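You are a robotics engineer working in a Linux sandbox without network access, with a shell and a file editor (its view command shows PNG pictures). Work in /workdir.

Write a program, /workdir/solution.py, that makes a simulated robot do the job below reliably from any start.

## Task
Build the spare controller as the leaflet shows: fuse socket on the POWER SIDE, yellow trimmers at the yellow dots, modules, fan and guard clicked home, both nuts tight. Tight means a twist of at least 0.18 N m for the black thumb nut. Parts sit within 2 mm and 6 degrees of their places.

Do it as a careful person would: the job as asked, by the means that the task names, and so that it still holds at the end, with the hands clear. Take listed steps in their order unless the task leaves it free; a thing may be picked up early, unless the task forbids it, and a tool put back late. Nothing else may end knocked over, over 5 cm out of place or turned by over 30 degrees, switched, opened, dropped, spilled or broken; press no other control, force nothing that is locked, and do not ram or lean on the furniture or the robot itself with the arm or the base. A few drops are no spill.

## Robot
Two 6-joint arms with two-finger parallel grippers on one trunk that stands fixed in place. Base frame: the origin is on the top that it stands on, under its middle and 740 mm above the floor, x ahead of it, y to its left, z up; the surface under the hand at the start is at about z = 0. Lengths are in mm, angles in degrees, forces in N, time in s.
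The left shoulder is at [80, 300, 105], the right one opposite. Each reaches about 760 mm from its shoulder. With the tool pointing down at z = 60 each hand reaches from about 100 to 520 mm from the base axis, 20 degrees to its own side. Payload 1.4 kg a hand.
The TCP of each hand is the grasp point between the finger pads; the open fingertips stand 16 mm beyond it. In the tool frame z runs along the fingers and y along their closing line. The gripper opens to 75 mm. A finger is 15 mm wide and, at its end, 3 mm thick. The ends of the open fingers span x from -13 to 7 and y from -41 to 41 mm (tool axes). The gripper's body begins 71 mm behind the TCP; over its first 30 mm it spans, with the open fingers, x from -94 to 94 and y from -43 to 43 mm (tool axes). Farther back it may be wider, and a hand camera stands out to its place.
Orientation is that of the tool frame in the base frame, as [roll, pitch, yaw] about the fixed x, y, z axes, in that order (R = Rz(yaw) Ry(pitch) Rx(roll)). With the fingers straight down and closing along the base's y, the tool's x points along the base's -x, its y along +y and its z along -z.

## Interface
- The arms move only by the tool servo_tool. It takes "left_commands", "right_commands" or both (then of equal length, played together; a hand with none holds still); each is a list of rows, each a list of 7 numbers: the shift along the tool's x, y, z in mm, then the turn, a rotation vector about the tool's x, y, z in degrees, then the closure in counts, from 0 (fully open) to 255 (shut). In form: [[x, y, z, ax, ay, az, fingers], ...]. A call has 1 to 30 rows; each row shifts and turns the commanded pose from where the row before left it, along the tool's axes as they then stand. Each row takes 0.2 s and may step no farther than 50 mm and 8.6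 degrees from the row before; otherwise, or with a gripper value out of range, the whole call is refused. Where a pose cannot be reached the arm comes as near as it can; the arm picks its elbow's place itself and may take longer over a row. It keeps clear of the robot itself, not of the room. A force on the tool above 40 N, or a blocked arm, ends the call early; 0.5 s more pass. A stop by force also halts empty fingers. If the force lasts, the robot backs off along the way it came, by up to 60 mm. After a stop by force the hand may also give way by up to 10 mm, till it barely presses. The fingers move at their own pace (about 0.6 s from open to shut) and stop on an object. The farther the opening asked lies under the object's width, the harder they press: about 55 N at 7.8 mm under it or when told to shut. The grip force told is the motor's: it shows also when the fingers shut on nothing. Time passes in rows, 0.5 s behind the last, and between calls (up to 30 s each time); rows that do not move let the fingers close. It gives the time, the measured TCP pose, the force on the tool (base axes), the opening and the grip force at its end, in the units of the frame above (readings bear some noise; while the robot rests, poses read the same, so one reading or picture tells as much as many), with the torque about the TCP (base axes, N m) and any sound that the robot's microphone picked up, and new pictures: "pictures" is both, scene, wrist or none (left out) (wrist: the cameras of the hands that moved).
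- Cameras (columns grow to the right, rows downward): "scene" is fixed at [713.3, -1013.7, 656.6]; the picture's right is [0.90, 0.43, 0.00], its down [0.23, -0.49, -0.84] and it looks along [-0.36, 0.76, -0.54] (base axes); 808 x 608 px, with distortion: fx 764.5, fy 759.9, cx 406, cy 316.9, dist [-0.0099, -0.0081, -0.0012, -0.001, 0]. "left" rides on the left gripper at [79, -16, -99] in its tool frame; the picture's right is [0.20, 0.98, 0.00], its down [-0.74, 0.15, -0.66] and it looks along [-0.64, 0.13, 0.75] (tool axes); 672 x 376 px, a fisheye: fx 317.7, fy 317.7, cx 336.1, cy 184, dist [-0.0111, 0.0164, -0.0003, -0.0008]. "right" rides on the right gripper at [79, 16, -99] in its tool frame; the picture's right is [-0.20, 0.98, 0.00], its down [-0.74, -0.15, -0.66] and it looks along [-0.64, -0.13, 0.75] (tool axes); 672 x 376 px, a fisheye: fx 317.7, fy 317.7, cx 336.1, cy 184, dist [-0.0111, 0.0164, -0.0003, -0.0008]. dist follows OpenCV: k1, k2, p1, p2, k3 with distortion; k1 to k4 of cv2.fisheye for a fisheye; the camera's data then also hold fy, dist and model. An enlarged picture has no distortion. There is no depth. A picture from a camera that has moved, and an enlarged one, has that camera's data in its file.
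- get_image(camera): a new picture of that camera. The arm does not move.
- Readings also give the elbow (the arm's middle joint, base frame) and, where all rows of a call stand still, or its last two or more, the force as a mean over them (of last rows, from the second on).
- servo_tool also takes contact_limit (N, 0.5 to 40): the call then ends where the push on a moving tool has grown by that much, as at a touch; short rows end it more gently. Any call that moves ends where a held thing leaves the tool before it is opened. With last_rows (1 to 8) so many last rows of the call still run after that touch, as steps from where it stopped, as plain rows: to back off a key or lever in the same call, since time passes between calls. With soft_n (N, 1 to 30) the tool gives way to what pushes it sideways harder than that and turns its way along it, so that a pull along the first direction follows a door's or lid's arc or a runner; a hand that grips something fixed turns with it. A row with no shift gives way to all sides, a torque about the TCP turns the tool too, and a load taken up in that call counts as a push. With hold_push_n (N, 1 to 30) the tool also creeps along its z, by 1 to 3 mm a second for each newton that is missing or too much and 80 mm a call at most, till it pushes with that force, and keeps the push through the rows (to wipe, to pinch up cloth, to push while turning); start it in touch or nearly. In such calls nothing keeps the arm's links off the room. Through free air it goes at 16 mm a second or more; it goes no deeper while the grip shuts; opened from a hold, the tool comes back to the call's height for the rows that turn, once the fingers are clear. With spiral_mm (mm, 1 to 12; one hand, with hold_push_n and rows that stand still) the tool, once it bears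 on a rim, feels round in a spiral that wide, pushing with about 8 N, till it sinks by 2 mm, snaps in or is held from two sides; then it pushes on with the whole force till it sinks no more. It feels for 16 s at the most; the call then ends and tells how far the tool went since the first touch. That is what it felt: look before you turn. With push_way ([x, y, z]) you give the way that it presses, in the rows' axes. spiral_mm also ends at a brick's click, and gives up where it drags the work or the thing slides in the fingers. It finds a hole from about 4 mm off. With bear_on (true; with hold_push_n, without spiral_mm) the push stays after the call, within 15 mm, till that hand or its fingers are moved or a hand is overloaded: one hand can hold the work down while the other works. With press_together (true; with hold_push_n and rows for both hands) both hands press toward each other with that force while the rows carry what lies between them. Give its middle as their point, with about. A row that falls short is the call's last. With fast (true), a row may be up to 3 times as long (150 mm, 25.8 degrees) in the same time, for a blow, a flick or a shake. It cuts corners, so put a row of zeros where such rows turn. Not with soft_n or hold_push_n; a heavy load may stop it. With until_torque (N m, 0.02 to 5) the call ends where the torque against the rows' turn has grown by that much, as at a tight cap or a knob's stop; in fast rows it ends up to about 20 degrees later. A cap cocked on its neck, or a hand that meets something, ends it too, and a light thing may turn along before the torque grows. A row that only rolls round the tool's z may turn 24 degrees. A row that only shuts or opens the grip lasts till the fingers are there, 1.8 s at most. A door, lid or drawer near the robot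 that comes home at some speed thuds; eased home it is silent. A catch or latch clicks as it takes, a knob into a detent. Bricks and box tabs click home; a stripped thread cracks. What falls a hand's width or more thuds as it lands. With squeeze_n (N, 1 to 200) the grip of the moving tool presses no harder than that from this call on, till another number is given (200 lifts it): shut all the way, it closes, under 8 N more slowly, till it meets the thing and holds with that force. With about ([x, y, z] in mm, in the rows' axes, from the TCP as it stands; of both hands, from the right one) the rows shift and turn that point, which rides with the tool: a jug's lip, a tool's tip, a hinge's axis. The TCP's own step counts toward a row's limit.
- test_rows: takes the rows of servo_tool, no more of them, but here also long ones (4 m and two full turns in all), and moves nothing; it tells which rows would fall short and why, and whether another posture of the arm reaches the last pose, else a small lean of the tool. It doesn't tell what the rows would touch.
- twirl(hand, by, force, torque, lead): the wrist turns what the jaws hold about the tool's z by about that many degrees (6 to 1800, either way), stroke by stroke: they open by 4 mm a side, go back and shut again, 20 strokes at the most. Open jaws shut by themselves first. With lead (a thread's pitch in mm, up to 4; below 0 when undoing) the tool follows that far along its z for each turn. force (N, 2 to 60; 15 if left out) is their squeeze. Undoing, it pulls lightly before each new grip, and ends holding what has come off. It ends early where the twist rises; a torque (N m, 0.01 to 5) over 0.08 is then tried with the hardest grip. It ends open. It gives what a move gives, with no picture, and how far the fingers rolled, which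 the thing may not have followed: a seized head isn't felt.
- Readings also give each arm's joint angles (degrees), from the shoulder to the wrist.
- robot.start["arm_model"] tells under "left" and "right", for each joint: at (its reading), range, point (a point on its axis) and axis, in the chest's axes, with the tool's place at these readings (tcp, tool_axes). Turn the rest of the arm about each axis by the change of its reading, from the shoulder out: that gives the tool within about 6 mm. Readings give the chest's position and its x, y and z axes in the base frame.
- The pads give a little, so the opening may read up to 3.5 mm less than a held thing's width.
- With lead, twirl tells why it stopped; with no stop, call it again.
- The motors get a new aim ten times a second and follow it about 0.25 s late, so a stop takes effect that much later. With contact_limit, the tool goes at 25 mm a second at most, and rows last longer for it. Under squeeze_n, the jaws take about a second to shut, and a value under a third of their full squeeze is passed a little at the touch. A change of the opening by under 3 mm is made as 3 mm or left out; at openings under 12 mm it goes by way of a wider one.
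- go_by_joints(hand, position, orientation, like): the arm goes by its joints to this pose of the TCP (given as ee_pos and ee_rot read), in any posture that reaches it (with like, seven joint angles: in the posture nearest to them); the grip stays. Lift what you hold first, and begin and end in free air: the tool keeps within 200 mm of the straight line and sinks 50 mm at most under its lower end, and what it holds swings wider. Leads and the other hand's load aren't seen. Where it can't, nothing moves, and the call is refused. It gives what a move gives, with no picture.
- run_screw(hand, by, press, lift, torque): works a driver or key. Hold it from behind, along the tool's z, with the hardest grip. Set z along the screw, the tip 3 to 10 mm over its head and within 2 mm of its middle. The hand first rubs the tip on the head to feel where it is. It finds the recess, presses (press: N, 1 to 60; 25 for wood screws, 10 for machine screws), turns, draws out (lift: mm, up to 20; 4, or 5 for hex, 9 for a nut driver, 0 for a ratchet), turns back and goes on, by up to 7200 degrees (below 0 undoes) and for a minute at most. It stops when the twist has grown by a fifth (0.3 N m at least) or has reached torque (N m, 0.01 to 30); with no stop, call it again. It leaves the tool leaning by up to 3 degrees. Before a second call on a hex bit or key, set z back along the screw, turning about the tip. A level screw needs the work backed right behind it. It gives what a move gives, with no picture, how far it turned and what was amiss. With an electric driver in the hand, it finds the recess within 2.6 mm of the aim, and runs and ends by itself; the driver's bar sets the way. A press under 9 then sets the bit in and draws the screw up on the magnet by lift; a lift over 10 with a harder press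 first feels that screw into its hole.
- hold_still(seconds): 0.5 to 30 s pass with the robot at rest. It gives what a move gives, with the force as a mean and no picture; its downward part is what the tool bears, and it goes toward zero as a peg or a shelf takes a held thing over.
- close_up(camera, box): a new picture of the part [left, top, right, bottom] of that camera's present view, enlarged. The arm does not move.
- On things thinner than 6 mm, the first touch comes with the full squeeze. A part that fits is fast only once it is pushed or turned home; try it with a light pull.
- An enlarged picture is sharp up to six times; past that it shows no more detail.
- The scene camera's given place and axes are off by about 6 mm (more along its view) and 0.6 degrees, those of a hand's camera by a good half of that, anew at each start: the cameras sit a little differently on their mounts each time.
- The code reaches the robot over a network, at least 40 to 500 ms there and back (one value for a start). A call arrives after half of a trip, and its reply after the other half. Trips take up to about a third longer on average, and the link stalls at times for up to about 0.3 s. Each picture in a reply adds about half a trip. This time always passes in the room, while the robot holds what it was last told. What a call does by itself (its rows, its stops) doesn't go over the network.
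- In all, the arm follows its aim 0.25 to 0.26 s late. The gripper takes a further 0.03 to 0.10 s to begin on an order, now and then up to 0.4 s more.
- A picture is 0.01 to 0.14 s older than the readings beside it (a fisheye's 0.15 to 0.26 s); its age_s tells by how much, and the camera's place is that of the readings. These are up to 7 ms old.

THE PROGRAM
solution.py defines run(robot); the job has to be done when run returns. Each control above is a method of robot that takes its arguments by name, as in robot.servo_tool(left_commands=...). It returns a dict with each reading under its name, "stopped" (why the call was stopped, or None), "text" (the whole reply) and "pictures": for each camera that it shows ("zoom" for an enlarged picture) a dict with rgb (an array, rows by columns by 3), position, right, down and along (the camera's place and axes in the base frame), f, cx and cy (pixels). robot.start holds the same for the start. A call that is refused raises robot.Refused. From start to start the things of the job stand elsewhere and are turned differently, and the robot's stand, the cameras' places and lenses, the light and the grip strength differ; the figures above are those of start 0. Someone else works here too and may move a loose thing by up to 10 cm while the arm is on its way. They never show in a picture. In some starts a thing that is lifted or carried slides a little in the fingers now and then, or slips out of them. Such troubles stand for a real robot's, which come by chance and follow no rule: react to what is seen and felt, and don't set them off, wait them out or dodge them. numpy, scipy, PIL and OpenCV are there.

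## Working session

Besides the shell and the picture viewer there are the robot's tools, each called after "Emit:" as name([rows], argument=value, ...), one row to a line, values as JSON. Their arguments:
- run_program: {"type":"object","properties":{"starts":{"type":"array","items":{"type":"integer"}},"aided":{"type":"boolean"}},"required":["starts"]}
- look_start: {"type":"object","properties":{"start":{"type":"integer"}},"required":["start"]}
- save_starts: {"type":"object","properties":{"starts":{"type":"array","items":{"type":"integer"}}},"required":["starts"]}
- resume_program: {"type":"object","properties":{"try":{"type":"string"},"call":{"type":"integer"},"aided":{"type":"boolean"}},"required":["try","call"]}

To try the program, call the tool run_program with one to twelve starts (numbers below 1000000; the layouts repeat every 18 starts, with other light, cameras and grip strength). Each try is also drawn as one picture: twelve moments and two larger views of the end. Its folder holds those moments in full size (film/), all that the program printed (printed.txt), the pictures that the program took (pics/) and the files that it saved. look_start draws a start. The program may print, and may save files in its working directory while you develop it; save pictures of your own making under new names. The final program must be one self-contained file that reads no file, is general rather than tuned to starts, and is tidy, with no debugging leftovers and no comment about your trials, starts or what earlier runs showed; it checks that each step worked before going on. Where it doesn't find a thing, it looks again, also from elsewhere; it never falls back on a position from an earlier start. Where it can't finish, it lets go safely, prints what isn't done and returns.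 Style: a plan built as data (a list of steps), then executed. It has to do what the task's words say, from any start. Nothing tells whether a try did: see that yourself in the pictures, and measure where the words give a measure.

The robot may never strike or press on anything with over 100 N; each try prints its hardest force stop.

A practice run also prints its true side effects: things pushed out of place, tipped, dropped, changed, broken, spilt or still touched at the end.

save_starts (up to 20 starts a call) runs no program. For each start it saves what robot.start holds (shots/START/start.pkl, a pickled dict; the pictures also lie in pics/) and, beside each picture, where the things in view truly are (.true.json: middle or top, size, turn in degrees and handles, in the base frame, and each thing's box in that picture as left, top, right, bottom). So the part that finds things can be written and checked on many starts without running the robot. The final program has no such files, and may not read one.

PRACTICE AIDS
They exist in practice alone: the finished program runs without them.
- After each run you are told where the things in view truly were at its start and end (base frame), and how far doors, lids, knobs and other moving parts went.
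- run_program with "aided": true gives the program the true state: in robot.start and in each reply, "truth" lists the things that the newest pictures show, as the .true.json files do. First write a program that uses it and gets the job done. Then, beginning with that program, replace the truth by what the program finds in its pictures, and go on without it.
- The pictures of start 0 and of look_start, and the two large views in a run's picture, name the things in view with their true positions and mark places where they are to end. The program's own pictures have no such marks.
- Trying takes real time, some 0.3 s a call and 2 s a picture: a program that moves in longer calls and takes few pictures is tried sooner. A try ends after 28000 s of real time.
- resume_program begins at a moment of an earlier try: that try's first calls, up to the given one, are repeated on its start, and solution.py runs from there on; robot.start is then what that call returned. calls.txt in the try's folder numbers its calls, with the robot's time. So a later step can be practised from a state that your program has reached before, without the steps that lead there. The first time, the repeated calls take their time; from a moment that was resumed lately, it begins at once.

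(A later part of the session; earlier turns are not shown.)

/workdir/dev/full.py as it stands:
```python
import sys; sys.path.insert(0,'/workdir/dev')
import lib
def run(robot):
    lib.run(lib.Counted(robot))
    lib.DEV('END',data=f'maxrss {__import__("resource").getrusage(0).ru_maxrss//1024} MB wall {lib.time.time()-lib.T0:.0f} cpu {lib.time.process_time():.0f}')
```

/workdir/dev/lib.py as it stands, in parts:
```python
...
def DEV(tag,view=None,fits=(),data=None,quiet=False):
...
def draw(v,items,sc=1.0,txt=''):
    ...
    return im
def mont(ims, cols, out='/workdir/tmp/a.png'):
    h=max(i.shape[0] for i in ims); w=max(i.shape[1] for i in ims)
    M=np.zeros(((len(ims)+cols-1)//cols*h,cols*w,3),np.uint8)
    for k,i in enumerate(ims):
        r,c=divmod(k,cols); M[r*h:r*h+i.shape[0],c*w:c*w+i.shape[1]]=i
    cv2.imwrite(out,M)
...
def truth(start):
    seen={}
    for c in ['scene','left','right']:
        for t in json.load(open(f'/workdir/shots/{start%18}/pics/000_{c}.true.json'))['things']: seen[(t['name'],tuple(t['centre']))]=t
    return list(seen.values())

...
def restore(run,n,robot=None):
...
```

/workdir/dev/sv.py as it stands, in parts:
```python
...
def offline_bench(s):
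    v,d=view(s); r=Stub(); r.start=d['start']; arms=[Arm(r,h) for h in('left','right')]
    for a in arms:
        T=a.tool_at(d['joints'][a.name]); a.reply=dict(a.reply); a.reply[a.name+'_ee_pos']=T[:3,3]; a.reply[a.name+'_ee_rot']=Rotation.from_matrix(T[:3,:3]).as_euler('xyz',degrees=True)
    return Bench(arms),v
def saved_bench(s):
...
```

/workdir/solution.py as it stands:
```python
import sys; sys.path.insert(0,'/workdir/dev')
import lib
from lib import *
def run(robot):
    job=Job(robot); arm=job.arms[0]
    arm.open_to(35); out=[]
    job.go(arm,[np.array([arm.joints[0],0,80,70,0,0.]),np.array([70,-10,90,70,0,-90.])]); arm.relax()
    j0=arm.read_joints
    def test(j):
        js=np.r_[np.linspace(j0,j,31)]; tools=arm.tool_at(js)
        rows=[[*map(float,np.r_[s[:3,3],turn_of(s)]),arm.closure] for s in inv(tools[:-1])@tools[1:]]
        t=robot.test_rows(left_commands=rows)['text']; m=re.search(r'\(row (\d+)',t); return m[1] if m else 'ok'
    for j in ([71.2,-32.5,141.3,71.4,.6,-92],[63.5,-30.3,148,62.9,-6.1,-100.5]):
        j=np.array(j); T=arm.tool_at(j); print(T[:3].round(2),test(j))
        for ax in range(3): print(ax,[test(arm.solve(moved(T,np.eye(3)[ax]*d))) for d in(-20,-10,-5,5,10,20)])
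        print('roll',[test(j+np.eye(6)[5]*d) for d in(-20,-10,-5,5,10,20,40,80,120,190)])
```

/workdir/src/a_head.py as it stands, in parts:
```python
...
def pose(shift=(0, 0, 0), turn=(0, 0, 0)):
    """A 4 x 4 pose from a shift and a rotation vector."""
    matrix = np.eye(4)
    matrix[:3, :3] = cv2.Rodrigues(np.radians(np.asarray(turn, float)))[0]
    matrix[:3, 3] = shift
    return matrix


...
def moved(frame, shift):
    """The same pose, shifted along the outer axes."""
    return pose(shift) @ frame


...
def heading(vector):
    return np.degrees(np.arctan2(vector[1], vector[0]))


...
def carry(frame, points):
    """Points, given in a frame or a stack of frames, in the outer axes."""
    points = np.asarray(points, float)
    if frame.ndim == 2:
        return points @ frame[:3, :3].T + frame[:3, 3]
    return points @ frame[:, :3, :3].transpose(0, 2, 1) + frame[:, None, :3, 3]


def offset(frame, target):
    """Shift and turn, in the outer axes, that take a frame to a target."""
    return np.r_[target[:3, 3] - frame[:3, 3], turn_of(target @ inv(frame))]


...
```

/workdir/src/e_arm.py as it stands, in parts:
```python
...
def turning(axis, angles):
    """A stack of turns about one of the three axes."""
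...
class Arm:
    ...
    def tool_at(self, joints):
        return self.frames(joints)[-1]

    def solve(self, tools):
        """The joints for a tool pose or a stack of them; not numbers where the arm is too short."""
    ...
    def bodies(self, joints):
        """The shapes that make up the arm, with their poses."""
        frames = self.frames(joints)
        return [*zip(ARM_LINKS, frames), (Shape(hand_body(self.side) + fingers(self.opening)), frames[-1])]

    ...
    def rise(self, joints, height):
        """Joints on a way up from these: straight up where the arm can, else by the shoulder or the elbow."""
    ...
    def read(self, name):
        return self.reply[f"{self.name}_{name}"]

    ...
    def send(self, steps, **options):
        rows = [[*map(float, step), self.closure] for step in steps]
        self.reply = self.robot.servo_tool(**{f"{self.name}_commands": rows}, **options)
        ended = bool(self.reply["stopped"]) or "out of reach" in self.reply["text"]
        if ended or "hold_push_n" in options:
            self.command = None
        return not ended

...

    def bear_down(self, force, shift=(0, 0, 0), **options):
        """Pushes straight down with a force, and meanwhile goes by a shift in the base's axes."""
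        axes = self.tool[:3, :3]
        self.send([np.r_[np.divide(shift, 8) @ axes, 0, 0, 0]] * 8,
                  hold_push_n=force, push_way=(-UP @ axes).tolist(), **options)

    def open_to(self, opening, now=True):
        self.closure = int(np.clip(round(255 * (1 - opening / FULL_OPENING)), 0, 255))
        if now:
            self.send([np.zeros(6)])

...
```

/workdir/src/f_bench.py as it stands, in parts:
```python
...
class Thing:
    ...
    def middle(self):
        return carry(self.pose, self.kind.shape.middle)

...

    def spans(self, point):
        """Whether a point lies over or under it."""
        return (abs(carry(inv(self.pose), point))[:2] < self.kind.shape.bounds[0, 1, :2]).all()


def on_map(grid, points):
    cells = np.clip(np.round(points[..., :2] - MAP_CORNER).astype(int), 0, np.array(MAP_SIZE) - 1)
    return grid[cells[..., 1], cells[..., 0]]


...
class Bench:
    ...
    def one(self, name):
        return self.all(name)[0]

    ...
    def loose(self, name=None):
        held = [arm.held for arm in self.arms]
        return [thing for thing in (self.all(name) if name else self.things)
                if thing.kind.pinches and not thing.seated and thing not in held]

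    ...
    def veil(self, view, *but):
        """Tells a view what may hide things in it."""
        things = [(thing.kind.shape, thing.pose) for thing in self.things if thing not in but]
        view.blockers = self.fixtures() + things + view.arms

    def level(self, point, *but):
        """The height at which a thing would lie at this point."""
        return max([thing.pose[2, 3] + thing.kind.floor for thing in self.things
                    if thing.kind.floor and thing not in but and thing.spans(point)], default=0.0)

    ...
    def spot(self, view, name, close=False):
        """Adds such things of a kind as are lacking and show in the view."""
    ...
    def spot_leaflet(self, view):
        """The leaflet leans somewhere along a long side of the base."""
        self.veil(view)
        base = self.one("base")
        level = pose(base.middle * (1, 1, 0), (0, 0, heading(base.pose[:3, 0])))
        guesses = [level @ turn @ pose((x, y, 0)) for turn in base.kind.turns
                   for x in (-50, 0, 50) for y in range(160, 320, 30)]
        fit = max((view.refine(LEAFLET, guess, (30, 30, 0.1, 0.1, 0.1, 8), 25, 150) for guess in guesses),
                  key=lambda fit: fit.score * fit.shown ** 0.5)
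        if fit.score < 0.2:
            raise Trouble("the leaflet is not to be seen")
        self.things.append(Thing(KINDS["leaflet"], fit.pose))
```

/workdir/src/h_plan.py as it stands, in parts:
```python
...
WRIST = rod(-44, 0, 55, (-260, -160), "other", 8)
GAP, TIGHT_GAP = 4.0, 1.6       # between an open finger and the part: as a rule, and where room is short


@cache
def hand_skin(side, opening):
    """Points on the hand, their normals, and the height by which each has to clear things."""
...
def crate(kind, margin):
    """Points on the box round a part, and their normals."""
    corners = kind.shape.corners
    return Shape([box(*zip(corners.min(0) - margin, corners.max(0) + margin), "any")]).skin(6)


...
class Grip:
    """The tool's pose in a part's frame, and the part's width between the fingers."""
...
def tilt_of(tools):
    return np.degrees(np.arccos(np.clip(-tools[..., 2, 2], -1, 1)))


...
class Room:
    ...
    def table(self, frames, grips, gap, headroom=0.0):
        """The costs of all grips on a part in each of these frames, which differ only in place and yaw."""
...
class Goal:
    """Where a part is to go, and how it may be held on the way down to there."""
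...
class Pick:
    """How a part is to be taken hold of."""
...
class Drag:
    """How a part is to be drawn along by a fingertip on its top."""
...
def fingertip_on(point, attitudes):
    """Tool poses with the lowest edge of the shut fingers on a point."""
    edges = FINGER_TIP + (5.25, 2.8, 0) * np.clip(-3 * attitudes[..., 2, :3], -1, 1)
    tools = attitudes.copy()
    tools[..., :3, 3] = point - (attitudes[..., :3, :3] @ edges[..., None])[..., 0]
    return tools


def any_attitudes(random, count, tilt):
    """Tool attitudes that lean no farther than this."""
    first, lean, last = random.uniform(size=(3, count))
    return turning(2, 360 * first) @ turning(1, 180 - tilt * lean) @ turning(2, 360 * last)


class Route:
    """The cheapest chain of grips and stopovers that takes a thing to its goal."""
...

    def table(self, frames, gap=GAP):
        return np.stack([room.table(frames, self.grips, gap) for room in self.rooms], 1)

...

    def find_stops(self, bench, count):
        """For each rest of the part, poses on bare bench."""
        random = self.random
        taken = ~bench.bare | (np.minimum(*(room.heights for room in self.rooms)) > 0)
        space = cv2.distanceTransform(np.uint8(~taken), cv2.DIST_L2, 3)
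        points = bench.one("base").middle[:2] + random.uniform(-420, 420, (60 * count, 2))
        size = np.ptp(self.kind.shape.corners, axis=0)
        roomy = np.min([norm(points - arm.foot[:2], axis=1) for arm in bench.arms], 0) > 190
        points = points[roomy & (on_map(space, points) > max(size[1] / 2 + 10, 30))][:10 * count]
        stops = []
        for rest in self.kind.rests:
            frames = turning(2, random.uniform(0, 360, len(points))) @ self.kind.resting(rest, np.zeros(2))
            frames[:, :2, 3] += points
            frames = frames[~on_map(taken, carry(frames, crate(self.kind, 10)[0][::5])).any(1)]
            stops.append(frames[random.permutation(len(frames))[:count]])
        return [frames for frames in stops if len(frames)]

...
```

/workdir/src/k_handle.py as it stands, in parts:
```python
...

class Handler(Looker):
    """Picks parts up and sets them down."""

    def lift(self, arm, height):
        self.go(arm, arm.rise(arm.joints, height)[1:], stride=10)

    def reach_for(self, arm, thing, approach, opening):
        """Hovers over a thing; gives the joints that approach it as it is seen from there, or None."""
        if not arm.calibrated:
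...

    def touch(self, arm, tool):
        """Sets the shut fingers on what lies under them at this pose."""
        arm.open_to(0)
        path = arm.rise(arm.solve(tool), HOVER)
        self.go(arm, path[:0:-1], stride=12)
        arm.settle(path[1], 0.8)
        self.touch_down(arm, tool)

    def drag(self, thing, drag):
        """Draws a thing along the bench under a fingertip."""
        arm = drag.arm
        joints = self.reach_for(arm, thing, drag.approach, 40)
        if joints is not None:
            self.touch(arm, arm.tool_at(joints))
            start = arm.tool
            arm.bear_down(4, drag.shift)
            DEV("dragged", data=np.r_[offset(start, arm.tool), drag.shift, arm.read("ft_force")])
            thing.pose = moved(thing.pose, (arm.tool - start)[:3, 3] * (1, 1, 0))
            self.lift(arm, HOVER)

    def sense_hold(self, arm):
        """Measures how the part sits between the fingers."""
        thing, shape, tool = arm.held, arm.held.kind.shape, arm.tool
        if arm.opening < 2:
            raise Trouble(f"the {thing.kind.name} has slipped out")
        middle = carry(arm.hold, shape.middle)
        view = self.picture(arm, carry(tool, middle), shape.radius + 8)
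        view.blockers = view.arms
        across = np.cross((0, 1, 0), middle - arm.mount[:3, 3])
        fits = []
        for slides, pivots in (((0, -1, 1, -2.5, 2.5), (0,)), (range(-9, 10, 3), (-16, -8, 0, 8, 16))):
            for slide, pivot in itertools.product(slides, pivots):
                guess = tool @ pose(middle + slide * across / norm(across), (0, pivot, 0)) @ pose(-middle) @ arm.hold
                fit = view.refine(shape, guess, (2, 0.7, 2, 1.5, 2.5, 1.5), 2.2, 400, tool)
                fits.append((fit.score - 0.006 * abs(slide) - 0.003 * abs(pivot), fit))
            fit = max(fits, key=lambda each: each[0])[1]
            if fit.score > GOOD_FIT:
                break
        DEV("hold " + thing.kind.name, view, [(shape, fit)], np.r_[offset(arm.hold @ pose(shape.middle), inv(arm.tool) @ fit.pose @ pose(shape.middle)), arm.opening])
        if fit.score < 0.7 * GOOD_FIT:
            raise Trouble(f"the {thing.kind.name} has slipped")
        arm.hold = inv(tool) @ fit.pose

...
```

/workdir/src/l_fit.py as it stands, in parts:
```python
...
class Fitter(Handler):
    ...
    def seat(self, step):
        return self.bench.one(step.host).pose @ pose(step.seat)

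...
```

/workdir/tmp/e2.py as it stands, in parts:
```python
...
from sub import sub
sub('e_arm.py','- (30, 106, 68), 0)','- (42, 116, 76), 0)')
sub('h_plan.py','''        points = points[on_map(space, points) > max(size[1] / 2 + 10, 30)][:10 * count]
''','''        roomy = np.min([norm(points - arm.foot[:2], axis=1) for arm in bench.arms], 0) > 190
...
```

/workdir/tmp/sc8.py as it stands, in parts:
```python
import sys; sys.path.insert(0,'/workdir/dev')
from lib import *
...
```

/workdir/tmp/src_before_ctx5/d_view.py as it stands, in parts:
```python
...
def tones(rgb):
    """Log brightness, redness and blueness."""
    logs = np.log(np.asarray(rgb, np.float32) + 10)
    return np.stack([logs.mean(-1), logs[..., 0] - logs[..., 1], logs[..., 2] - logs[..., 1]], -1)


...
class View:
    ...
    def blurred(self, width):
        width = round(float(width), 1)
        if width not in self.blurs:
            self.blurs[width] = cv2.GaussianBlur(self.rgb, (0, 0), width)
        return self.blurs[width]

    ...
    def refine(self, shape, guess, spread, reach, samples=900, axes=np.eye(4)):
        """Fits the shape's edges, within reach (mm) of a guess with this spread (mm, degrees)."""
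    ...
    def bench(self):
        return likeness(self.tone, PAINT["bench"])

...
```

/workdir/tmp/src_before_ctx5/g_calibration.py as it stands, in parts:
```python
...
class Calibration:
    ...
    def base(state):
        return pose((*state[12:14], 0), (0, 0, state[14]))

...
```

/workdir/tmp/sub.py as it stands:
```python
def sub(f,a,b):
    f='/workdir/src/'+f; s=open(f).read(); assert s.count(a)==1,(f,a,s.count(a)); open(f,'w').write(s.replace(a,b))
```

```bash
cd /workdir; cat > tmp/e3.py <<'EOF'
import sys; sys.path.insert(0,'/workdir/tmp')
from sub import sub
s=open('/workdir/src/h_plan.py').read()
a=s.index('    def table(self, frames, gap=GAP):'); b=s.index('    def find_stops(')
s=s[:a]+'''    def table(self, frames, grips=None, gap=GAP):
        return np.stack([room.table(frames, grips or self.grips, gap) for room in self.rooms], 1)

    def pick(self, whim):
        """The best first grip, or None. A whim lets chance have a say in the choice."""
        thing, best, choice = self.thing, np.inf, None
        values = self.values + whim * self.random.uniform(size=(2, len(self.grips) // 10)).repeat(10, 1)
        for extra, skew, slide, gap in MAKESHIFTS:
            if values.min() + extra >= best:
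                break
            frames = pose(thing.middle) @ turning(2, [-skew, skew]) @ pose(-thing.middle) @ thing.pose
            grips = [Grip(moved(grip.pose, slide * np.cross(thing.pose[2, :3], grip.pose[:3, 1])), grip.width)
                     for grip in self.grips]
            totals = self.table(frames, grips, gap) + values + extra
            if totals.min() < best:
                frame, arm, number = np.unravel_index(totals.argmin(), totals.shape)
                approach = inv(thing.pose) @ frames[frame] @ grips[number].pose
                best, choice = totals.min(), Pick(self.rooms[arm], grips[number], gap, approach)
                DEV("pick cost", data=best + 100 * skew + 1000 * (slide != 0), quiet=None)
        return choice

    def drag(self):
        """The best way to draw the part to where it can be taken hold of, or None."""
        thing, count = self.thing, 150
        ways, lengths = turning(2, self.random.uniform(0, 360, count))[:, :3, 0], self.random.uniform(15, 130, count)
        frames = np.array([moved(thing.pose, shift) for shift in ways * lengths[:, None]])
        body = carry(thing.pose, crate(self.kind, -3)[0])
        swept = body + np.linspace(0.2, 1.1, 12)[:, None, None, None] * (ways * lengths[:, None])[:, None]
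        bumps = (on_map(np.minimum(*(room.heights for room in self.rooms)), swept) > thing.foot + 2).mean((0, 2))
        costs = (self.table(frames) + self.values).min((1, 2)) + 30 * bumps + lengths / 400
        attitudes = any_attitudes(self.random, 1500, 62)
        for number in np.argsort(costs)[:min(12, np.isfinite(costs).sum())]:
            tools, shift = fingertip_on(thing.towing_point(ways[number]), attitudes), ways[number] * lengths[number]
            efforts = np.array([sum(room.costs(moved(tools, share * shift), 0) for share in (0, 0.5, 1))
                                + (not room.arm.calibrated) for room in self.rooms])
            if efforts.min() < np.inf:
                arm, attitude = np.unravel_index(efforts.argmin(), efforts.shape)
                return Drag(self.rooms[arm].arm, inv(thing.pose) @ tools[attitude], shift)
        return None

'''+s[b:]
open('/workdir/src/h_plan.py','w').write(s)
sub('h_plan.py','''where room is short
''','''where room is short
# Ways to take a part, the cheapest first: cost, skew of the fingers, their slide off its middle, and gap.
MAKESHIFTS = sorted([(0.0, 0, 0, GAP)] + [(0.6 + skew / 25 + abs(slide) / 7, skew, slide, TIGHT_GAP + 0.24 * skew)
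                                          for skew in (0, 9, 18, 30) for slide in (0, -3.5, 3.5)])
''')
sub('f_bench.py','''    def spans(self, point):''','''    def towing_point(self, way):
        """A point on its top, so far back that a pull along this way does not tip it."""
        corners = carry(self.pose, self.kind.shape.corners) - self.middle
        half = min(abs(corners @ way).max(), 1 / abs(way @ self.pose[:3, :3] / np.ptp(self.kind.shape.corners, axis=0) * 2).max())
        return self.middle + corners[:, 2].max() * UP + way * max(half - 3.2 * corners[:, 2].max(), 4 - half)

    def spans(self, point):''')
s=open('/workdir/src/k_handle.py').read()
a=s.index('    def touch(self, arm, tool):'); b=s.index('    def sense_hold(')
s=s[:a]+'''    def touch(self, arm, tool):
        """Sets the shut fingers lightly on what lies under them at this pose."""
        arm.open_to(0)
        path = arm.rise(arm.solve(tool), HOVER)
        self.go(arm, path[:1:-1], stride=10)
        self.go(arm, [path[1], path[0], arm.solve(moved(tool, -TOUCH_DEPTH * UP))], stride=3)

    def drag(self, thing, drag):
        """Draws a thing along the bench under a fingertip."""
        arm = drag.arm
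        joints = self.reach_for(arm, thing, drag.approach, 40)
        if joints is not None:
            tool = arm.tool_at(joints)
            self.touch(arm, tool)
            DEV("touched", data=np.r_[offset(tool, arm.tool), arm.read("ft_force"), arm.joints])
            shifts = np.linspace(0, drag.shift, 9)[1:] - TOUCH_DEPTH * UP
            self.go(arm, [arm.solve(moved(tool, shift)) for shift in shifts], stride=6)
            DEV("dragged", data=np.r_[offset(tool, arm.tool), drag.shift, arm.read("ft_force")])
            thing.pose = moved(thing.pose, drag.shift)
            self.lift(arm, HOVER)

'''+s[b:]
s=s.replace('''class Handler(Looker):''','''TOUCH_DEPTH = 13        # so far past a surface the soft arm is sent to press on it with a few newtons


class Handler(Looker):''')
open('/workdir/src/k_handle.py','w').write(s)
sub('e_arm.py','''    def bear_down(self, force, shift=(0, 0, 0), **options):
        """Pushes straight down with a force, and meanwhile goes by a shift in the base's axes."""
        axes = self.tool[:3, :3]
        self.send([np.r_[np.divide(shift, 8) @ axes, 0, 0, 0]] * 8,
                  hold_push_n=force, push_way=(-UP @ axes).tolist(), **options)
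''','''    def bear_down(self, force, **options):
        self.send(np.zeros((8, 6)), hold_push_n=force, push_way=(-UP @ self.tool[:3, :3]).tolist(), **options)
''')
EOF
python tmp/e3.py; cat > tmp/c1.py <<'EOF'
import sys; sys.path.insert(0,'/workdir/dev')
from lib import *
import lib
def show(job,t,goal,direct):
    b=job.bench; t0=time.time(); r=Route(b,t,goal,job.random,direct); t1=time.time(); p=r.pick(0); t2=time.time()
    print(t.kind.name,t.middle,f'{t1-t0:.1f}s {t2-t1:.1f}s',end=' ')
    if p: T=t.pose@p.approach; print('pick',round(lib.LAST[0],1),p.room.arm.name,p.gap,p.grip.width,tilt_of(T),p.room.arm.solve(T))
    else:
        d=r.drag(); print('drag %.1fs'%(time.time()-t2),d and (d.arm.name,d.shift,tilt_of(t.pose@d.approach),d.arm.solve(t.pose@d.approach),t.towing_point(d.shift/norm(d.shift))-t.middle))
def anygoal(job,t):
    later=next(e for e in PLAN if e.part==t.kind.name); seat=job.bench.one('base').pose@pose((*later.seat[:2],30))
    return Goal([seat@u for u in t.kind.turns],later.headroom,later.tilt)
for run,n in (('034_start18',31),('034_start8',387)):
    job=restore(run,n); b=job.bench; base=b.one('base')
    for t in b.loose():
        if base.spans(t.middle): show(job,t,anygoal(job,t),False)
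        elif min(norm(t.middle-a.foot) for a in job.arms)>620: show(job,t,anygoal(job,t),True)
EOF
python tmp/c1.py
```

```text
driver [ 747.48 -345.21    8.2 ] 4.6s 1.2s drag 0.2s ('right', array([-51.89,  12.72,   0.  ]), np.float64(53.61822147104385), array([-3.92, 59.39, 58.55,  9.79, 14.24, 92.5 ]), array([ 9.51, -2.33,  8.4 ]))
driver [ 419.53 -223.8    11.01] 3.8s 1.3s pick 3.6 right 4.0 22.0 0.9542518943401508 [ 16.87  30.32  89.42  59.58  -0.67 -45.76]
driver [ 369.45 -231.5    11.02] 4.7s 3.0s pick 1905.2 right 3.7600000000000002 24.1 21.36260835098186 [  8.24   7.56 119.83  37.53 -15.32 -33.88]
terminal block [ 698.54 -298.66    6.99] 2.3s 0.9s pick 3005.9 right 8.799999999999999 22.0 42.9420910783163 [ -1.9   60.41  45.61  32.13 -10.64 -14.2 ]
radio [ 725.98 -387.33    8.17] 3.5s 1.3s drag 0.3s ('right', array([-22.84,  18.69,   0.  ]), np.float64(48.894669059556506), array([-8.76, 55.38, 63.48, 13.06, 10.25, 96.48]), array([ 4.79, -3.92,  8.17]))
guard [ 728.63 -183.81    4.89] 1.0s 0.4s drag 0.2s ('right', array([-105.11,  -65.26,    0.  ]), np.float64(45.59282763482073), array([  2.  ,  61.44,  51.97,  22.82, -14.3 ,  82.71]), array([-11.3 ,  -7.02,   4.87]))
```

```bash
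cd /workdir; cat > tmp/e4.py <<'EOF'
import sys; sys.path.insert(0,'/workdir/tmp')
from sub import sub
sub('d_view.py','''        width = round(float(width), 1)
''','''        width = 2 ** (round(2 * np.log2(width)) / 2)
''')
EOF
python tmp/e4.py; cat > tmp/lf.py <<'EOF'
import sys; sys.path.insert(0,'/workdir/dev')
from sv import *
ims=[]
for s in range(100,118):
    b,v=offline_bench(s); sb=saved_bench(s); base=sb.one('base'); b.things=[base]
    for a in b.arms: v.arms+=a.bodies(a.joints)
    b.veil(v); level=pose(base.middle*(1,1,0),(0,0,heading(base.pose[:3,0])))
    G=[level@t@pose((x,y,0)) for t in base.kind.turns for x in(-50,0,50) for y in range(160,320,30)]
    F=sorted([v.refine(LEAFLET,g,(30,30,.1,.1,.1,8),25,150) for g in G],key=lambda f:-f.score*f.shown**.5)
    print(s%18,base.middle[:2].round(),round(heading(base.pose[:3,1])),[(round(f.edges,2),round(f.paints,2),round(f.shown,2),*(inv(base.pose)@f.pose)[:2,3].round().tolist()) for f in F[:1]+F[3:4]].__repr__().replace('np.float64','').replace('np.float32',''),__import__("resource").getrusage(0).ru_maxrss//1024)
    if F[0].score<.45: ims.append(draw(v,[(LEAFLET,F[0].pose,(0,0,255))],.25,str(s%18)))
mont(ims,3)
EOF
python tmp/lf.py
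```

```text
10 [291. 354.] 0 [((0.33), (0.74), (1.0), 15.0, 220.0), ((0.28), (0.6), (1.0), 31.0, 159.0)] 255
11 [299.  65.] 0 [((0.67), (0.74), (0.56), 0.0, 226.0), ((0.38), (0.69), (0.49), 58.0, 225.0)] 329Traceback (most recent call last):
  File "/workdir/tmp/lf.py", line 5, in <module>
    b,v=offline_bench(s); sb=saved_bench(s); base=sb.one('base'); b.things=[base]
                             ~~~~~~~~~~~^^^
  File "/workdir/dev/sv.py", line 37, in saved_bench
    b,v=offline_bench(s); T,seen,bare=pickle.load(open(f'/workdir/tmp/bench{s}.pkl','rb'))
                                                  ~~~~^^^^^^^^^^^^^^^^^^^^^^^^^^^^^^^^^^^
FileNotFoundError: [Errno 2] No such file or directory: '/workdir/tmp/bench102.pkl'
```

View /workdir/tmp/a.png

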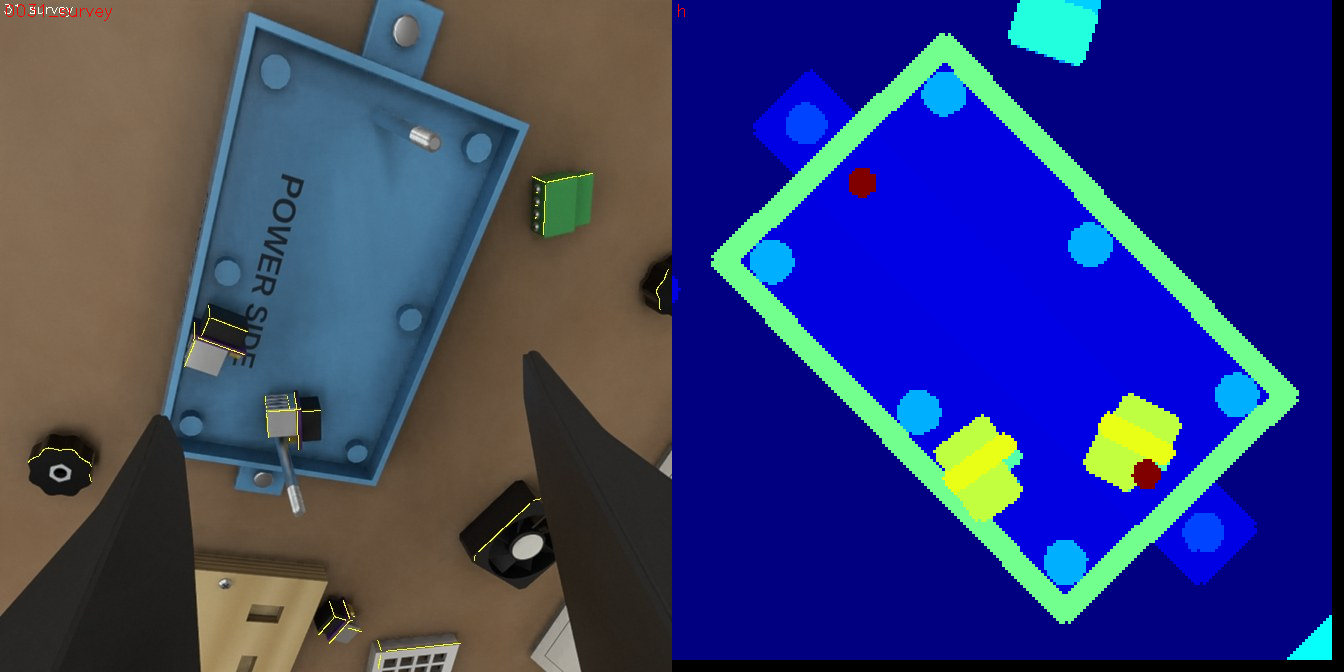

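```bash
cd /workdir; python - <<'EOF'
s=open('tmp/lf.py').read()
s=s.replace("""sb=saved_bench(s); base=sb.one('base'); b.things=[base]
    for a in b.arms: v.arms+=a.bodies(a.joints)
""","""
    for a in b.arms: v.arms+=a.bodies(a.joints)
    b.spot(v,'hood'); b.spot(v,'base')
    if not b.all('base'): print(s%18,'NO BASE'); continue
    base=b.one('base')
""").replace("F[0].score<.45","F[0].score<.3")
open('tmp/lf.py','w').write(s)
EOF
python tmp/lf.py | grep -v '^0 spot'
```

```text
10 [291. 354.] 180 [((0.32), (0.74), (1.0), -15.0, -220.0), ((0.31), (0.74), (1.0), -15.0, -220.0)] 374
11 [299.  64.] -180 [((0.67), (0.74), (0.56), -1.0, -225.0), ((0.38), (0.69), (0.49), -58.0, -225.0)] 409
12 NO BASE
13 [ 379. -184.] -135 [((0.34), (0.75), (1.0), 39.0, -228.0), ((0.25), (0.67), (1.0), 40.0, -203.0)] 447
14 [ 393. -255.] -135 [((0.38), (0.75), (1.0), 0.0, -224.0), ((0.31), (0.7), (0.91), 53.0, -224.0)] 447
15 [ 384. -247.] -135 [((0.33), (0.75), (1.0), -47.0, -220.0), ((0.23), (0.7), (1.0), 9.0, -222.0)] 447
16 [ 389. -173.] -135 [((0.45), (0.74), (1.0), -2.0, -212.0), ((0.27), (0.68), (1.0), -53.0, -210.0)] 447
17 [ 382. -172.] -135 [((0.37), (0.74), (1.0), -0.0, -222.0), ((0.28), (0.73), (0.98), 1.0, -210.0)] 447
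0 [ 402. -177.] -135 [((0.39), (0.74), (0.99), 1.0, -226.0), ((0.26), (0.68), (0.89), -68.0, -226.0)] 447
1 [ 380. -188.] -135 [((0.37), (0.73), (0.61), 1.0, -226.0), ((0.24), (0.73), (0.53), 67.0, -241.0)] 447
2 [ 387. -180.] -135 [((0.75), (0.7), (0.45), -9.0, -222.0), ((0.75), (0.7), (0.45), -9.0, -222.0)] 450
3 [320. 455.] -179 [((0.33), (0.72), (0.91), -5.0, -232.0), ((0.32), (0.73), (0.86), 19.0, -232.0)] 450
4 [293. 459.] -180 [((0.2), (0.8), (1.0), -51.0, -335.0), ((0.21), (0.73), (1.0), -4.0, -237.0)] 451
5 [302.  59.] -179 [((0.35), (0.75), (1.0), -4.0, -220.0), ((0.23), (0.69), (1.0), 51.0, -218.0)] 451
6 NO BASE
7 [ 385. -196.] -135 [((0.42), (0.75), (1.0), -0.0, -222.0), ((0.27), (0.7), (1.0), 56.0, -222.0)] 451
8 [ 394. -171.] -135 [((0.26), (0.74), (1.0), 36.0, -216.0), ((0.27), (0.69), (0.91), -53.0, -204.0)] 451
9 [ 380. -169.] -135 [((0.34), (0.75), (1.0), -0.0, -223.0), ((0.26), (0.7), (0.96), -58.0, -222.0)] 451
```

```bash
cd /workdir; cat > tmp/lf2.py <<'EOF'
import sys; sys.path.insert(0,'/workdir/dev')
from sv import *
print([t for t in truth(11) if 'leaf' in t['name']],[t for t in truth(8) if 'leaf' in t['name']])
ims=[]
for s in (112,116,102,114):
    b,v=offline_bench(s)
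    for a in b.arms: v.arms+=a.bodies(a.joints)
    b.spot(v,'hood'); b.spot(v,'base')
    items=[]
    if b.all('base'):
        base=b.one('base'); level=pose(base.middle*(1,1,0),(0,0,heading(base.pose[:3,0]))); b.veil(v)
        G=[level@t@pose((0,222,0)) for t in base.kind.turns]
        F=sorted([v.refine(LEAFLET,g,(30,30,5,5,.1,8),25,300) for g in G],key=lambda f:-f.score*f.shown**.5)
        print(F[0].edges,offset(np.eye(4),inv(level)@F[0].pose)); items=[(LEAFLET,F[0].pose,(0,0,255))]
    ims.append(draw(v,items,.33,str(s%18)))
mont(ims,2)
EOF
python tmp/lf2.py | grep -v '^0 spot'
```

```text
[] [{'name': 'leaflet', 'centre': [577.0, 59.0, 133.0], 'size': [420.0, 193.0, 265.0], 'yaw': -46.0, 'tilt': 0, 'foot_top_z': [0.0, 265.0], 'box': [464, 17, 689, 519]}]
0.3173389874398708 [ -13.21 -228.92   -3.29    4.81   -0.01  176.83]
0.23308297350470508 [  -8.92 -202.96    6.26    4.95   -4.93  177.14]
```

View /workdir/tmp/a.png

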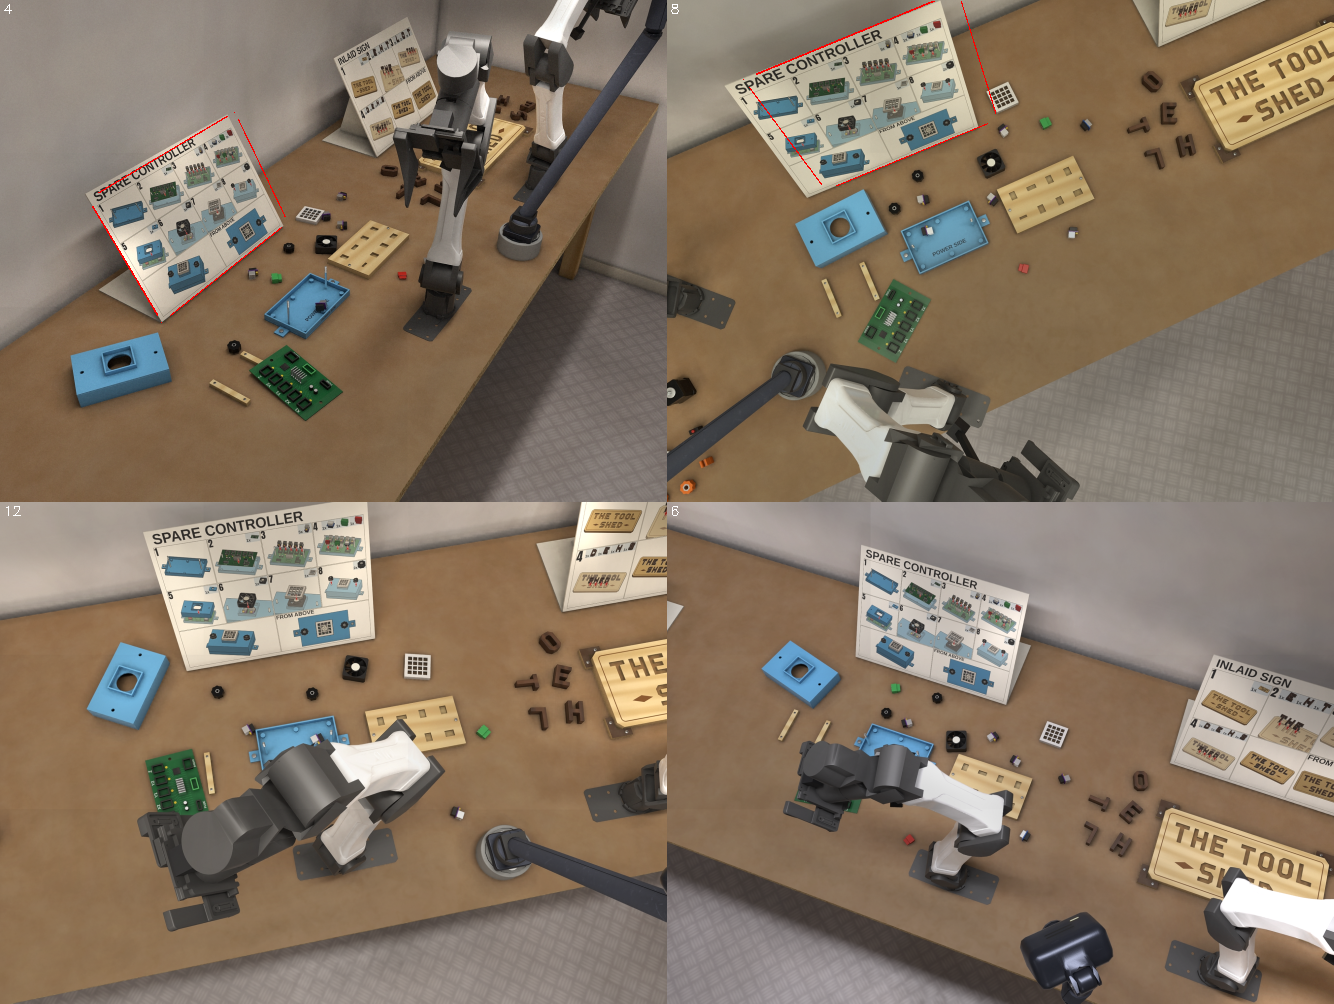

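```bash
cd /workdir; cat > tmp/e5.py <<'EOF'
import sys; sys.path.insert(0,'/workdir/tmp')
from sub import sub
sub('f_bench.py','for x in (-50, 0, 50) for y in range(160, 320, 30)]','for x in (-40, 0, 40) for y in range(190, 260, 20)]')
sub('f_bench.py','(30, 30, 0.1, 0.1, 0.1, 8), 25, 150)','(20, 20, 0.1, 0.1, 0.1, 5), 20, 200)')
sub('f_bench.py','if fit.score < 0.2:','if fit.score < 0.1:')
EOF
python tmp/e5.py; python tmp/lf.py | grep -v '^0 spot' | cut -c1-75; cat > dev/build.py <<'EOF'
"""joins src/*.py into one file without the dev hooks"""
import glob,ast,sys,re
src=''.join(open(f).read() for f in sorted(glob.glob('/workdir/src/*.py')))
out='\n'.join(l for l in src.split('\n') if not re.match(r'\s*(DEV|checkpoint)\(',l))
ast.parse(out)
assert 'DEV' not in out and 'LAST' not in out
open(sys.argv[1] if len(sys.argv)>1 else '/workdir/solution.py','w').write(out)
print(len(out.split('\n')),'lines; long:',[i+1 for i,l in enumerate(out.split('\n')) if len(l)>120])
EOF
python dev/build.py tmp/built.py; cp dev/full.py solution.py
```

```text
10 [291. 354.] 180 [((0.32), (0.74), (1.0), -15.0, -220.0), ((0.31), (0.74)
11 [299.  64.] -180 [((0.67), (0.74), (0.56), -1.0, -225.0), ((0.38), (0.69
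12 NO BASE
13 [ 379. -184.] -135 [((0.34), (0.75), (1.0), 39.0, -228.0), ((0.25), (0.6
14 [ 393. -255.] -135 [((0.38), (0.75), (1.0), 0.0, -224.0), ((0.31), (0.7)
15 [ 384. -247.] -135 [((0.33), (0.75), (1.0), -47.0, -220.0), ((0.23), (0.
16 [ 389. -173.] -135 [((0.45), (0.74), (1.0), -2.0, -212.0), ((0.27), (0.6
17 [ 382. -172.] -135 [((0.37), (0.74), (1.0), -0.0, -222.0), ((0.28), (0.7
0 [ 402. -177.] -135 [((0.39), (0.74), (0.99), 1.0, -226.0), ((0.26), (0.68
1 [ 380. -188.] -135 [((0.37), (0.73), (0.61), 1.0, -226.0), ((0.24), (0.73
2 [ 387. -180.] -135 [((0.75), (0.7), (0.45), -9.0, -222.0), ((0.75), (0.7)
3 [320. 455.] -179 [((0.33), (0.72), (0.91), -5.0, -232.0), ((0.32), (0.73)
4 [293. 459.] -180 [((0.2), (0.8), (1.0), -51.0, -335.0), ((0.21), (0.73), 
5 [302.  59.] -179 [((0.35), (0.75), (1.0), -4.0, -220.0), ((0.23), (0.69),
6 NO BASE
7 [ 385. -196.] -135 [((0.42), (0.75), (1.0), -0.0, -222.0), ((0.27), (0.7)
8 [ 394. -171.] -135 [((0.26), (0.74), (1.0), 36.0, -216.0), ((0.27), (0.69
9 [ 380. -169.] -135 [((0.34), (0.75), (1.0), -0.0, -223.0), ((0.26), (0.7)
2203 lines; long: [494, 899, 1042, 1179, 2123]
```

Emit:
run_program(starts=[26,30,22,36])

```text
start 26: the program ran to its end; ended at 1597 s after 944 calls; force stops 0; side effects: none; picture: runs/040_start26/film.png
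truly, at the start (base frame, mm): circuit board middle [176.0, -143.0, 10.0], turned 172.0 degrees; blue hood middle [323.0, 38.0, 23.0], turned -42.0 degrees; motor driver middle [665.0, -216.0, 8.0], turned -120.0 degrees; motor driver middle [502.0, -249.0, 8.0], turned 70.0 degrees; motor driver middle [495.0, -444.0, 8.0], turned -164.0 degrees; motor driver middle [386.0, -138.0, 12.0], turned -54.0 degrees; motor driver middle [448.0, -104.0, 8.0], turned 122.0 degrees; red fuse middle [382.0, -368.0, 4.0], turned 6.0 degrees; terminal block middle [715.0, -301.0, 7.0], turned -134.0 degrees; radio module middle [742.0, -390.0, 8.0], turned 60.0 degrees; black fan middle [580.0, -218.0, 10.0], turned 136.0 degrees; white fan guard middle [739.0, -186.0, 5.0], turned -134.0 degrees; black thumb nut middle [407.0, -52.0, 8.0], turned 1.0 degrees; black thumb nut middle [495.0, -73.0, 8.0], turned 8.0 degrees; leaflet middle [577.0, 59.0, 133.0], turned -46.0 degrees; l-shaped letter middle [718.0, -562.0, 9.0], turned 125.0 degrees
truly, at the end (base frame, mm): circuit board middle [384.0, -180.0, 20.0], turned -45.0 degrees; blue hood middle [385.0, -181.0, 39.0], turned 135.0 degrees; motor driver middle [422.0, -180.0, 24.0], turned -45.0 degrees; motor driver middle [385.0, -143.0, 24.0], turned -45.0 degrees; motor driver middle [403.0, -161.0, 24.0], turned -45.0 degrees; motor driver middle [367.0, -124.0, 24.0], turned -45.0 degrees; terminal block middle [360.0, -205.0, 23.0], turned -45.0 degrees; radio module middle [394.0, -236.0, 23.0], turned -45.0 degrees; black fan middle [385.0, -181.0, 61.0], turned -45.0 degrees; white fan guard middle [668.0, -229.0, 5.0], turned -121.0 degrees; black thumb nut middle [407.0, -52.0, 8.0], turned 1.0 degrees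; black thumb nut middle [495.0, -73.0, 8.0], turned 8.0 degrees; leaflet middle [-192.0, 558.0, 133.0], turned -45.0 degrees; blue motor plate middle [-211.0, 298.0, 6.0], turned -49.0 degrees; stepper motor middle [-123.0, 228.0, 36.0], turned 55.0 degrees
board: the base is not where it was
board: the board is not where it was
driver 2: the fingers missed the driver
terminal block: the fingers missed the terminal block
fuse: the fuse is not where it was
fuse: the fuse is not where it was
fuse: the fuse is not where it was
fuse: the fuse is not where it was
fuse: the fuse is not where it was
guard: cannot convert float NaN to integer
guard: cannot convert float NaN to integer
guard: cannot convert float NaN to integer
guard: cannot convert float NaN to integer
guard: cannot convert float NaN to integer
guard: cannot convert float NaN to integer
guard: cannot convert float NaN to integer
Not done: guard, nut 1, nut 2

start 30: the program ran to its end; ended at 1950 s after 1072 calls; force stops 0; side effects: none; picture: runs/040_start30/film.png
truly, at the start (base frame, mm): circuit board middle [252.0, 606.0, 18.0], turned 7.0 degrees; blue hood middle [499.0, 682.0, 23.0], turned -29.0 degrees; motor driver middle [195.0, 345.0, 8.0], turned 52.0 degrees; motor driver middle [302.0, 310.0, 12.0], turned 105.0 degrees; motor driver middle [96.0, 64.0, 8.0], turned -122.0 degrees; motor driver middle [353.0, 446.0, 8.0], turned 108.0 degrees; motor driver middle [173.0, 418.0, 8.0], turned -108.0 degrees; red fuse middle [194.0, 82.0, 4.0], turned -74.0 degrees; terminal block middle [254.0, -35.0, 7.0], turned 125.0 degrees; radio module middle [143.0, 148.0, 8.0], turned -89.0 degrees; black fan middle [449.0, 199.0, 10.0], turned -21.0 degrees; white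 fan guard middle [431.0, 65.0, 5.0], turned -15.0 degrees; black thumb nut middle [452.0, 499.0, 8.0], turned -2.0 degrees; black thumb nut middle [409.0, 302.0, 8.0], turned 114.0 degrees; o-shaped letter middle [430.0, -235.0, 9.0], turned -70.0 degrees; e-shaped letter middle [345.0, -235.0, 9.0], turned -115.0 degrees
truly, at the end (base frame, mm): circuit board middle [295.0, 349.0, 20.0], turned -90.0 degrees; blue hood middle [295.0, 350.0, 38.0], turned -90.0 degrees; motor driver middle [322.0, 349.0, 24.0], turned -90.0 degrees; motor driver middle [322.0, 375.0, 24.0], turned -90.0 degrees; motor driver middle [322.0, 401.0, 24.0], turned -90.0 degrees; black fan middle [295.0, 350.0, 61.0], turned 0.0 degrees; white fan guard middle [295.0, 350.0, 69.0], turned 1.0 degrees; black thumb nut middle [295.0, 418.0, 58.0], turned -178.0 degrees; black thumb nut middle [295.0, 282.0, 59.0], turned -111.0 degrees
driver 3: the left arm was stopped: stopped in row 19 (left hand): the held thing left the tool; the commanded pose is now the measured one
fuse: the board is not where it was
fuse: the board is not where it was
The controller is built.

start 22: the program ran to its end; ended at 1922 s after 877 calls; force stops 0; side effects: none; picture: runs/040_start22/film.png
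truly, at the start (base frame, mm): circuit board middle [188.0, 641.0, 17.0], turned -11.0 degrees; blue hood middle [478.0, 805.0, 23.0], turned -124.0 degrees; motor driver middle [468.0, 49.0, 8.0], turned 97.0 degrees; motor driver middle [395.0, 161.0, 8.0], turned 31.0 degrees; motor driver middle [459.0, 431.0, 8.0], turned 134.0 degrees; motor driver middle [451.0, 149.0, 8.0], turned -44.0 degrees; motor driver middle [266.0, 443.0, 14.0], turned -23.0 degrees; red fuse middle [177.0, 248.0, 4.0], turned 36.0 degrees; terminal block middle [406.0, 415.0, 7.0], turned 132.0 degrees; black fan middle [381.0, 252.0, 10.0], turned 121.0 degrees; white fan guard middle [489.0, 165.0, 5.0], turned -79.0 degrees; black thumb nut middle [342.0, 636.0, 8.0], turned 79.0 degrees; black thumb nut middle [448.0, 310.0, 8.0], turned -173.0 degrees; routed sign board middle [295.0, -400.0, 9.0], turned -90.0 degrees; o-shaped letter middle [430.0, -135.0, 9.0], turned -70.0 degrees; e-shaped letter middle [345.0, -135.0, 9.0], turned -115.0 degrees
truly, at the end (base frame, mm): circuit board middle [188.0, 641.0, 17.0], turned -11.0 degrees; blue hood middle [478.0, 805.0, 23.0], turned -124.0 degrees; motor driver middle [468.0, 49.0, 8.0], turned 97.0 degrees; motor driver middle [395.0, 161.0, 8.0], turned 31.0 degrees; motor driver middle [459.0, 431.0, 8.0], turned 134.0 degrees; motor driver middle [451.0, 149.0, 8.0], turned -44.0 degrees; motor driver middle [266.0, 443.0, 14.0], turned -23.0 degrees; red fuse middle [177.0, 248.0, 4.0], turned 36.0 degrees; terminal block middle [406.0, 415.0, 7.0], turned 132.0 degrees; radio module middle [150.0, 176.0, 8.0], turned 127.0 degrees; black fan middle [381.0, 252.0, 10.0], turned 121.0 degrees; white fan guard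 middle [489.0, 165.0, 5.0], turned -79.0 degrees; black thumb nut middle [342.0, 636.0, 8.0], turned 79.0 degrees; black thumb nut middle [448.0, 310.0, 8.0], turned -173.0 degrees
getting bearings: the hood is nowhere to be found
getting bearings: the hood is nowhere to be found
getting bearings: the hood is nowhere to be found
getting bearings: the hood is nowhere to be found
getting bearings: the right arm was stopped: out of reach
getting bearings: the hood is nowhere to be found
getting bearings: the hood is nowhere to be found
Not done: board, driver 1, driver 2, driver 3, driver 4, driver 5, radio, terminal block, fuse, hood, fan, guard, nut 1, nut 2

start 36: the program ran to its end; ended at 2338 s after 1370 calls; force stops 0; side effects: none; picture: runs/040_start36/film.png
truly, at the start (base frame, mm): circuit board middle [185.0, -197.0, 10.0], turned 51.0 degrees; blue hood middle [299.0, 84.0, 23.0], turned 129.0 degrees; motor driver middle [565.0, -261.0, 8.0], turned 27.0 degrees; motor driver middle [651.0, -318.0, 8.0], turned 49.0 degrees; motor driver middle [757.0, -340.0, 8.0], turned -166.0 degrees; motor driver middle [428.0, -218.0, 12.0], turned -117.0 degrees; motor driver middle [378.0, -226.0, 12.0], turned -53.0 degrees; red fuse middle [318.0, -395.0, 4.0], turned 168.0 degrees; terminal block middle [402.0, -76.0, 7.0], turned -18.0 degrees; radio module middle [385.0, -460.0, 8.0], turned 175.0 degrees; black fan middle [570.0, -146.0, 10.0], turned 113.0 degrees; white fan guard middle [644.0, -247.0, 5.0], turned 147.0 degrees; black thumb nut middle [465.0, -36.0, 8.0], turned -20.0 degrees; black thumb nut middle [393.0, -315.0, 8.0], turned 164.0 degrees; leaflet middle [611.0, 45.0, 133.0], turned -45.0 degrees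; l-shaped letter middle [718.0, -562.0, 9.0], turned 125.0 degrees
truly, at the end (base frame, mm): circuit board middle [385.0, -180.0, 20.0], turned -45.0 degrees; blue hood middle [386.0, -180.0, 38.0], turned 135.0 degrees; motor driver middle [386.0, -142.0, 24.0], turned -44.0 degrees; motor driver middle [422.0, -179.0, 24.0], turned -45.0 degrees; motor driver middle [441.0, -197.0, 24.0], turned -45.0 degrees; terminal block middle [360.0, -204.0, 23.0], turned -45.0 degrees; black fan middle [386.0, -180.0, 61.0], turned -135.0 degrees; white fan guard middle [386.0, -180.0, 69.0], turned -45.0 degrees; black thumb nut middle [337.0, -132.0, 58.0], turned -128.0 degrees; black thumb nut middle [433.0, -228.0, 58.0], turned 156.0 degrees; leaflet middle [-192.0, 558.0, 133.0], turned -45.0 degrees; blue motor plate middle [-211.0, 298.0, 6.0], turned -49.0 degrees; roller base middle [-375.0, 375.0, 51.0], turned -45.0 degrees; stepper motor middle [-123.0, 228.0, 36.0], turned 55.0 degrees
board: the fingers missed the driver
board: the base is not where it was
board: the base is not where it was
fuse: the right arm was stopped: stopped in row 9 (right hand): the held thing left the tool; the commanded pose is now the measured one
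nut 2: the nut does not go in
nut 2: the nut does not go in
The controller is built.
```

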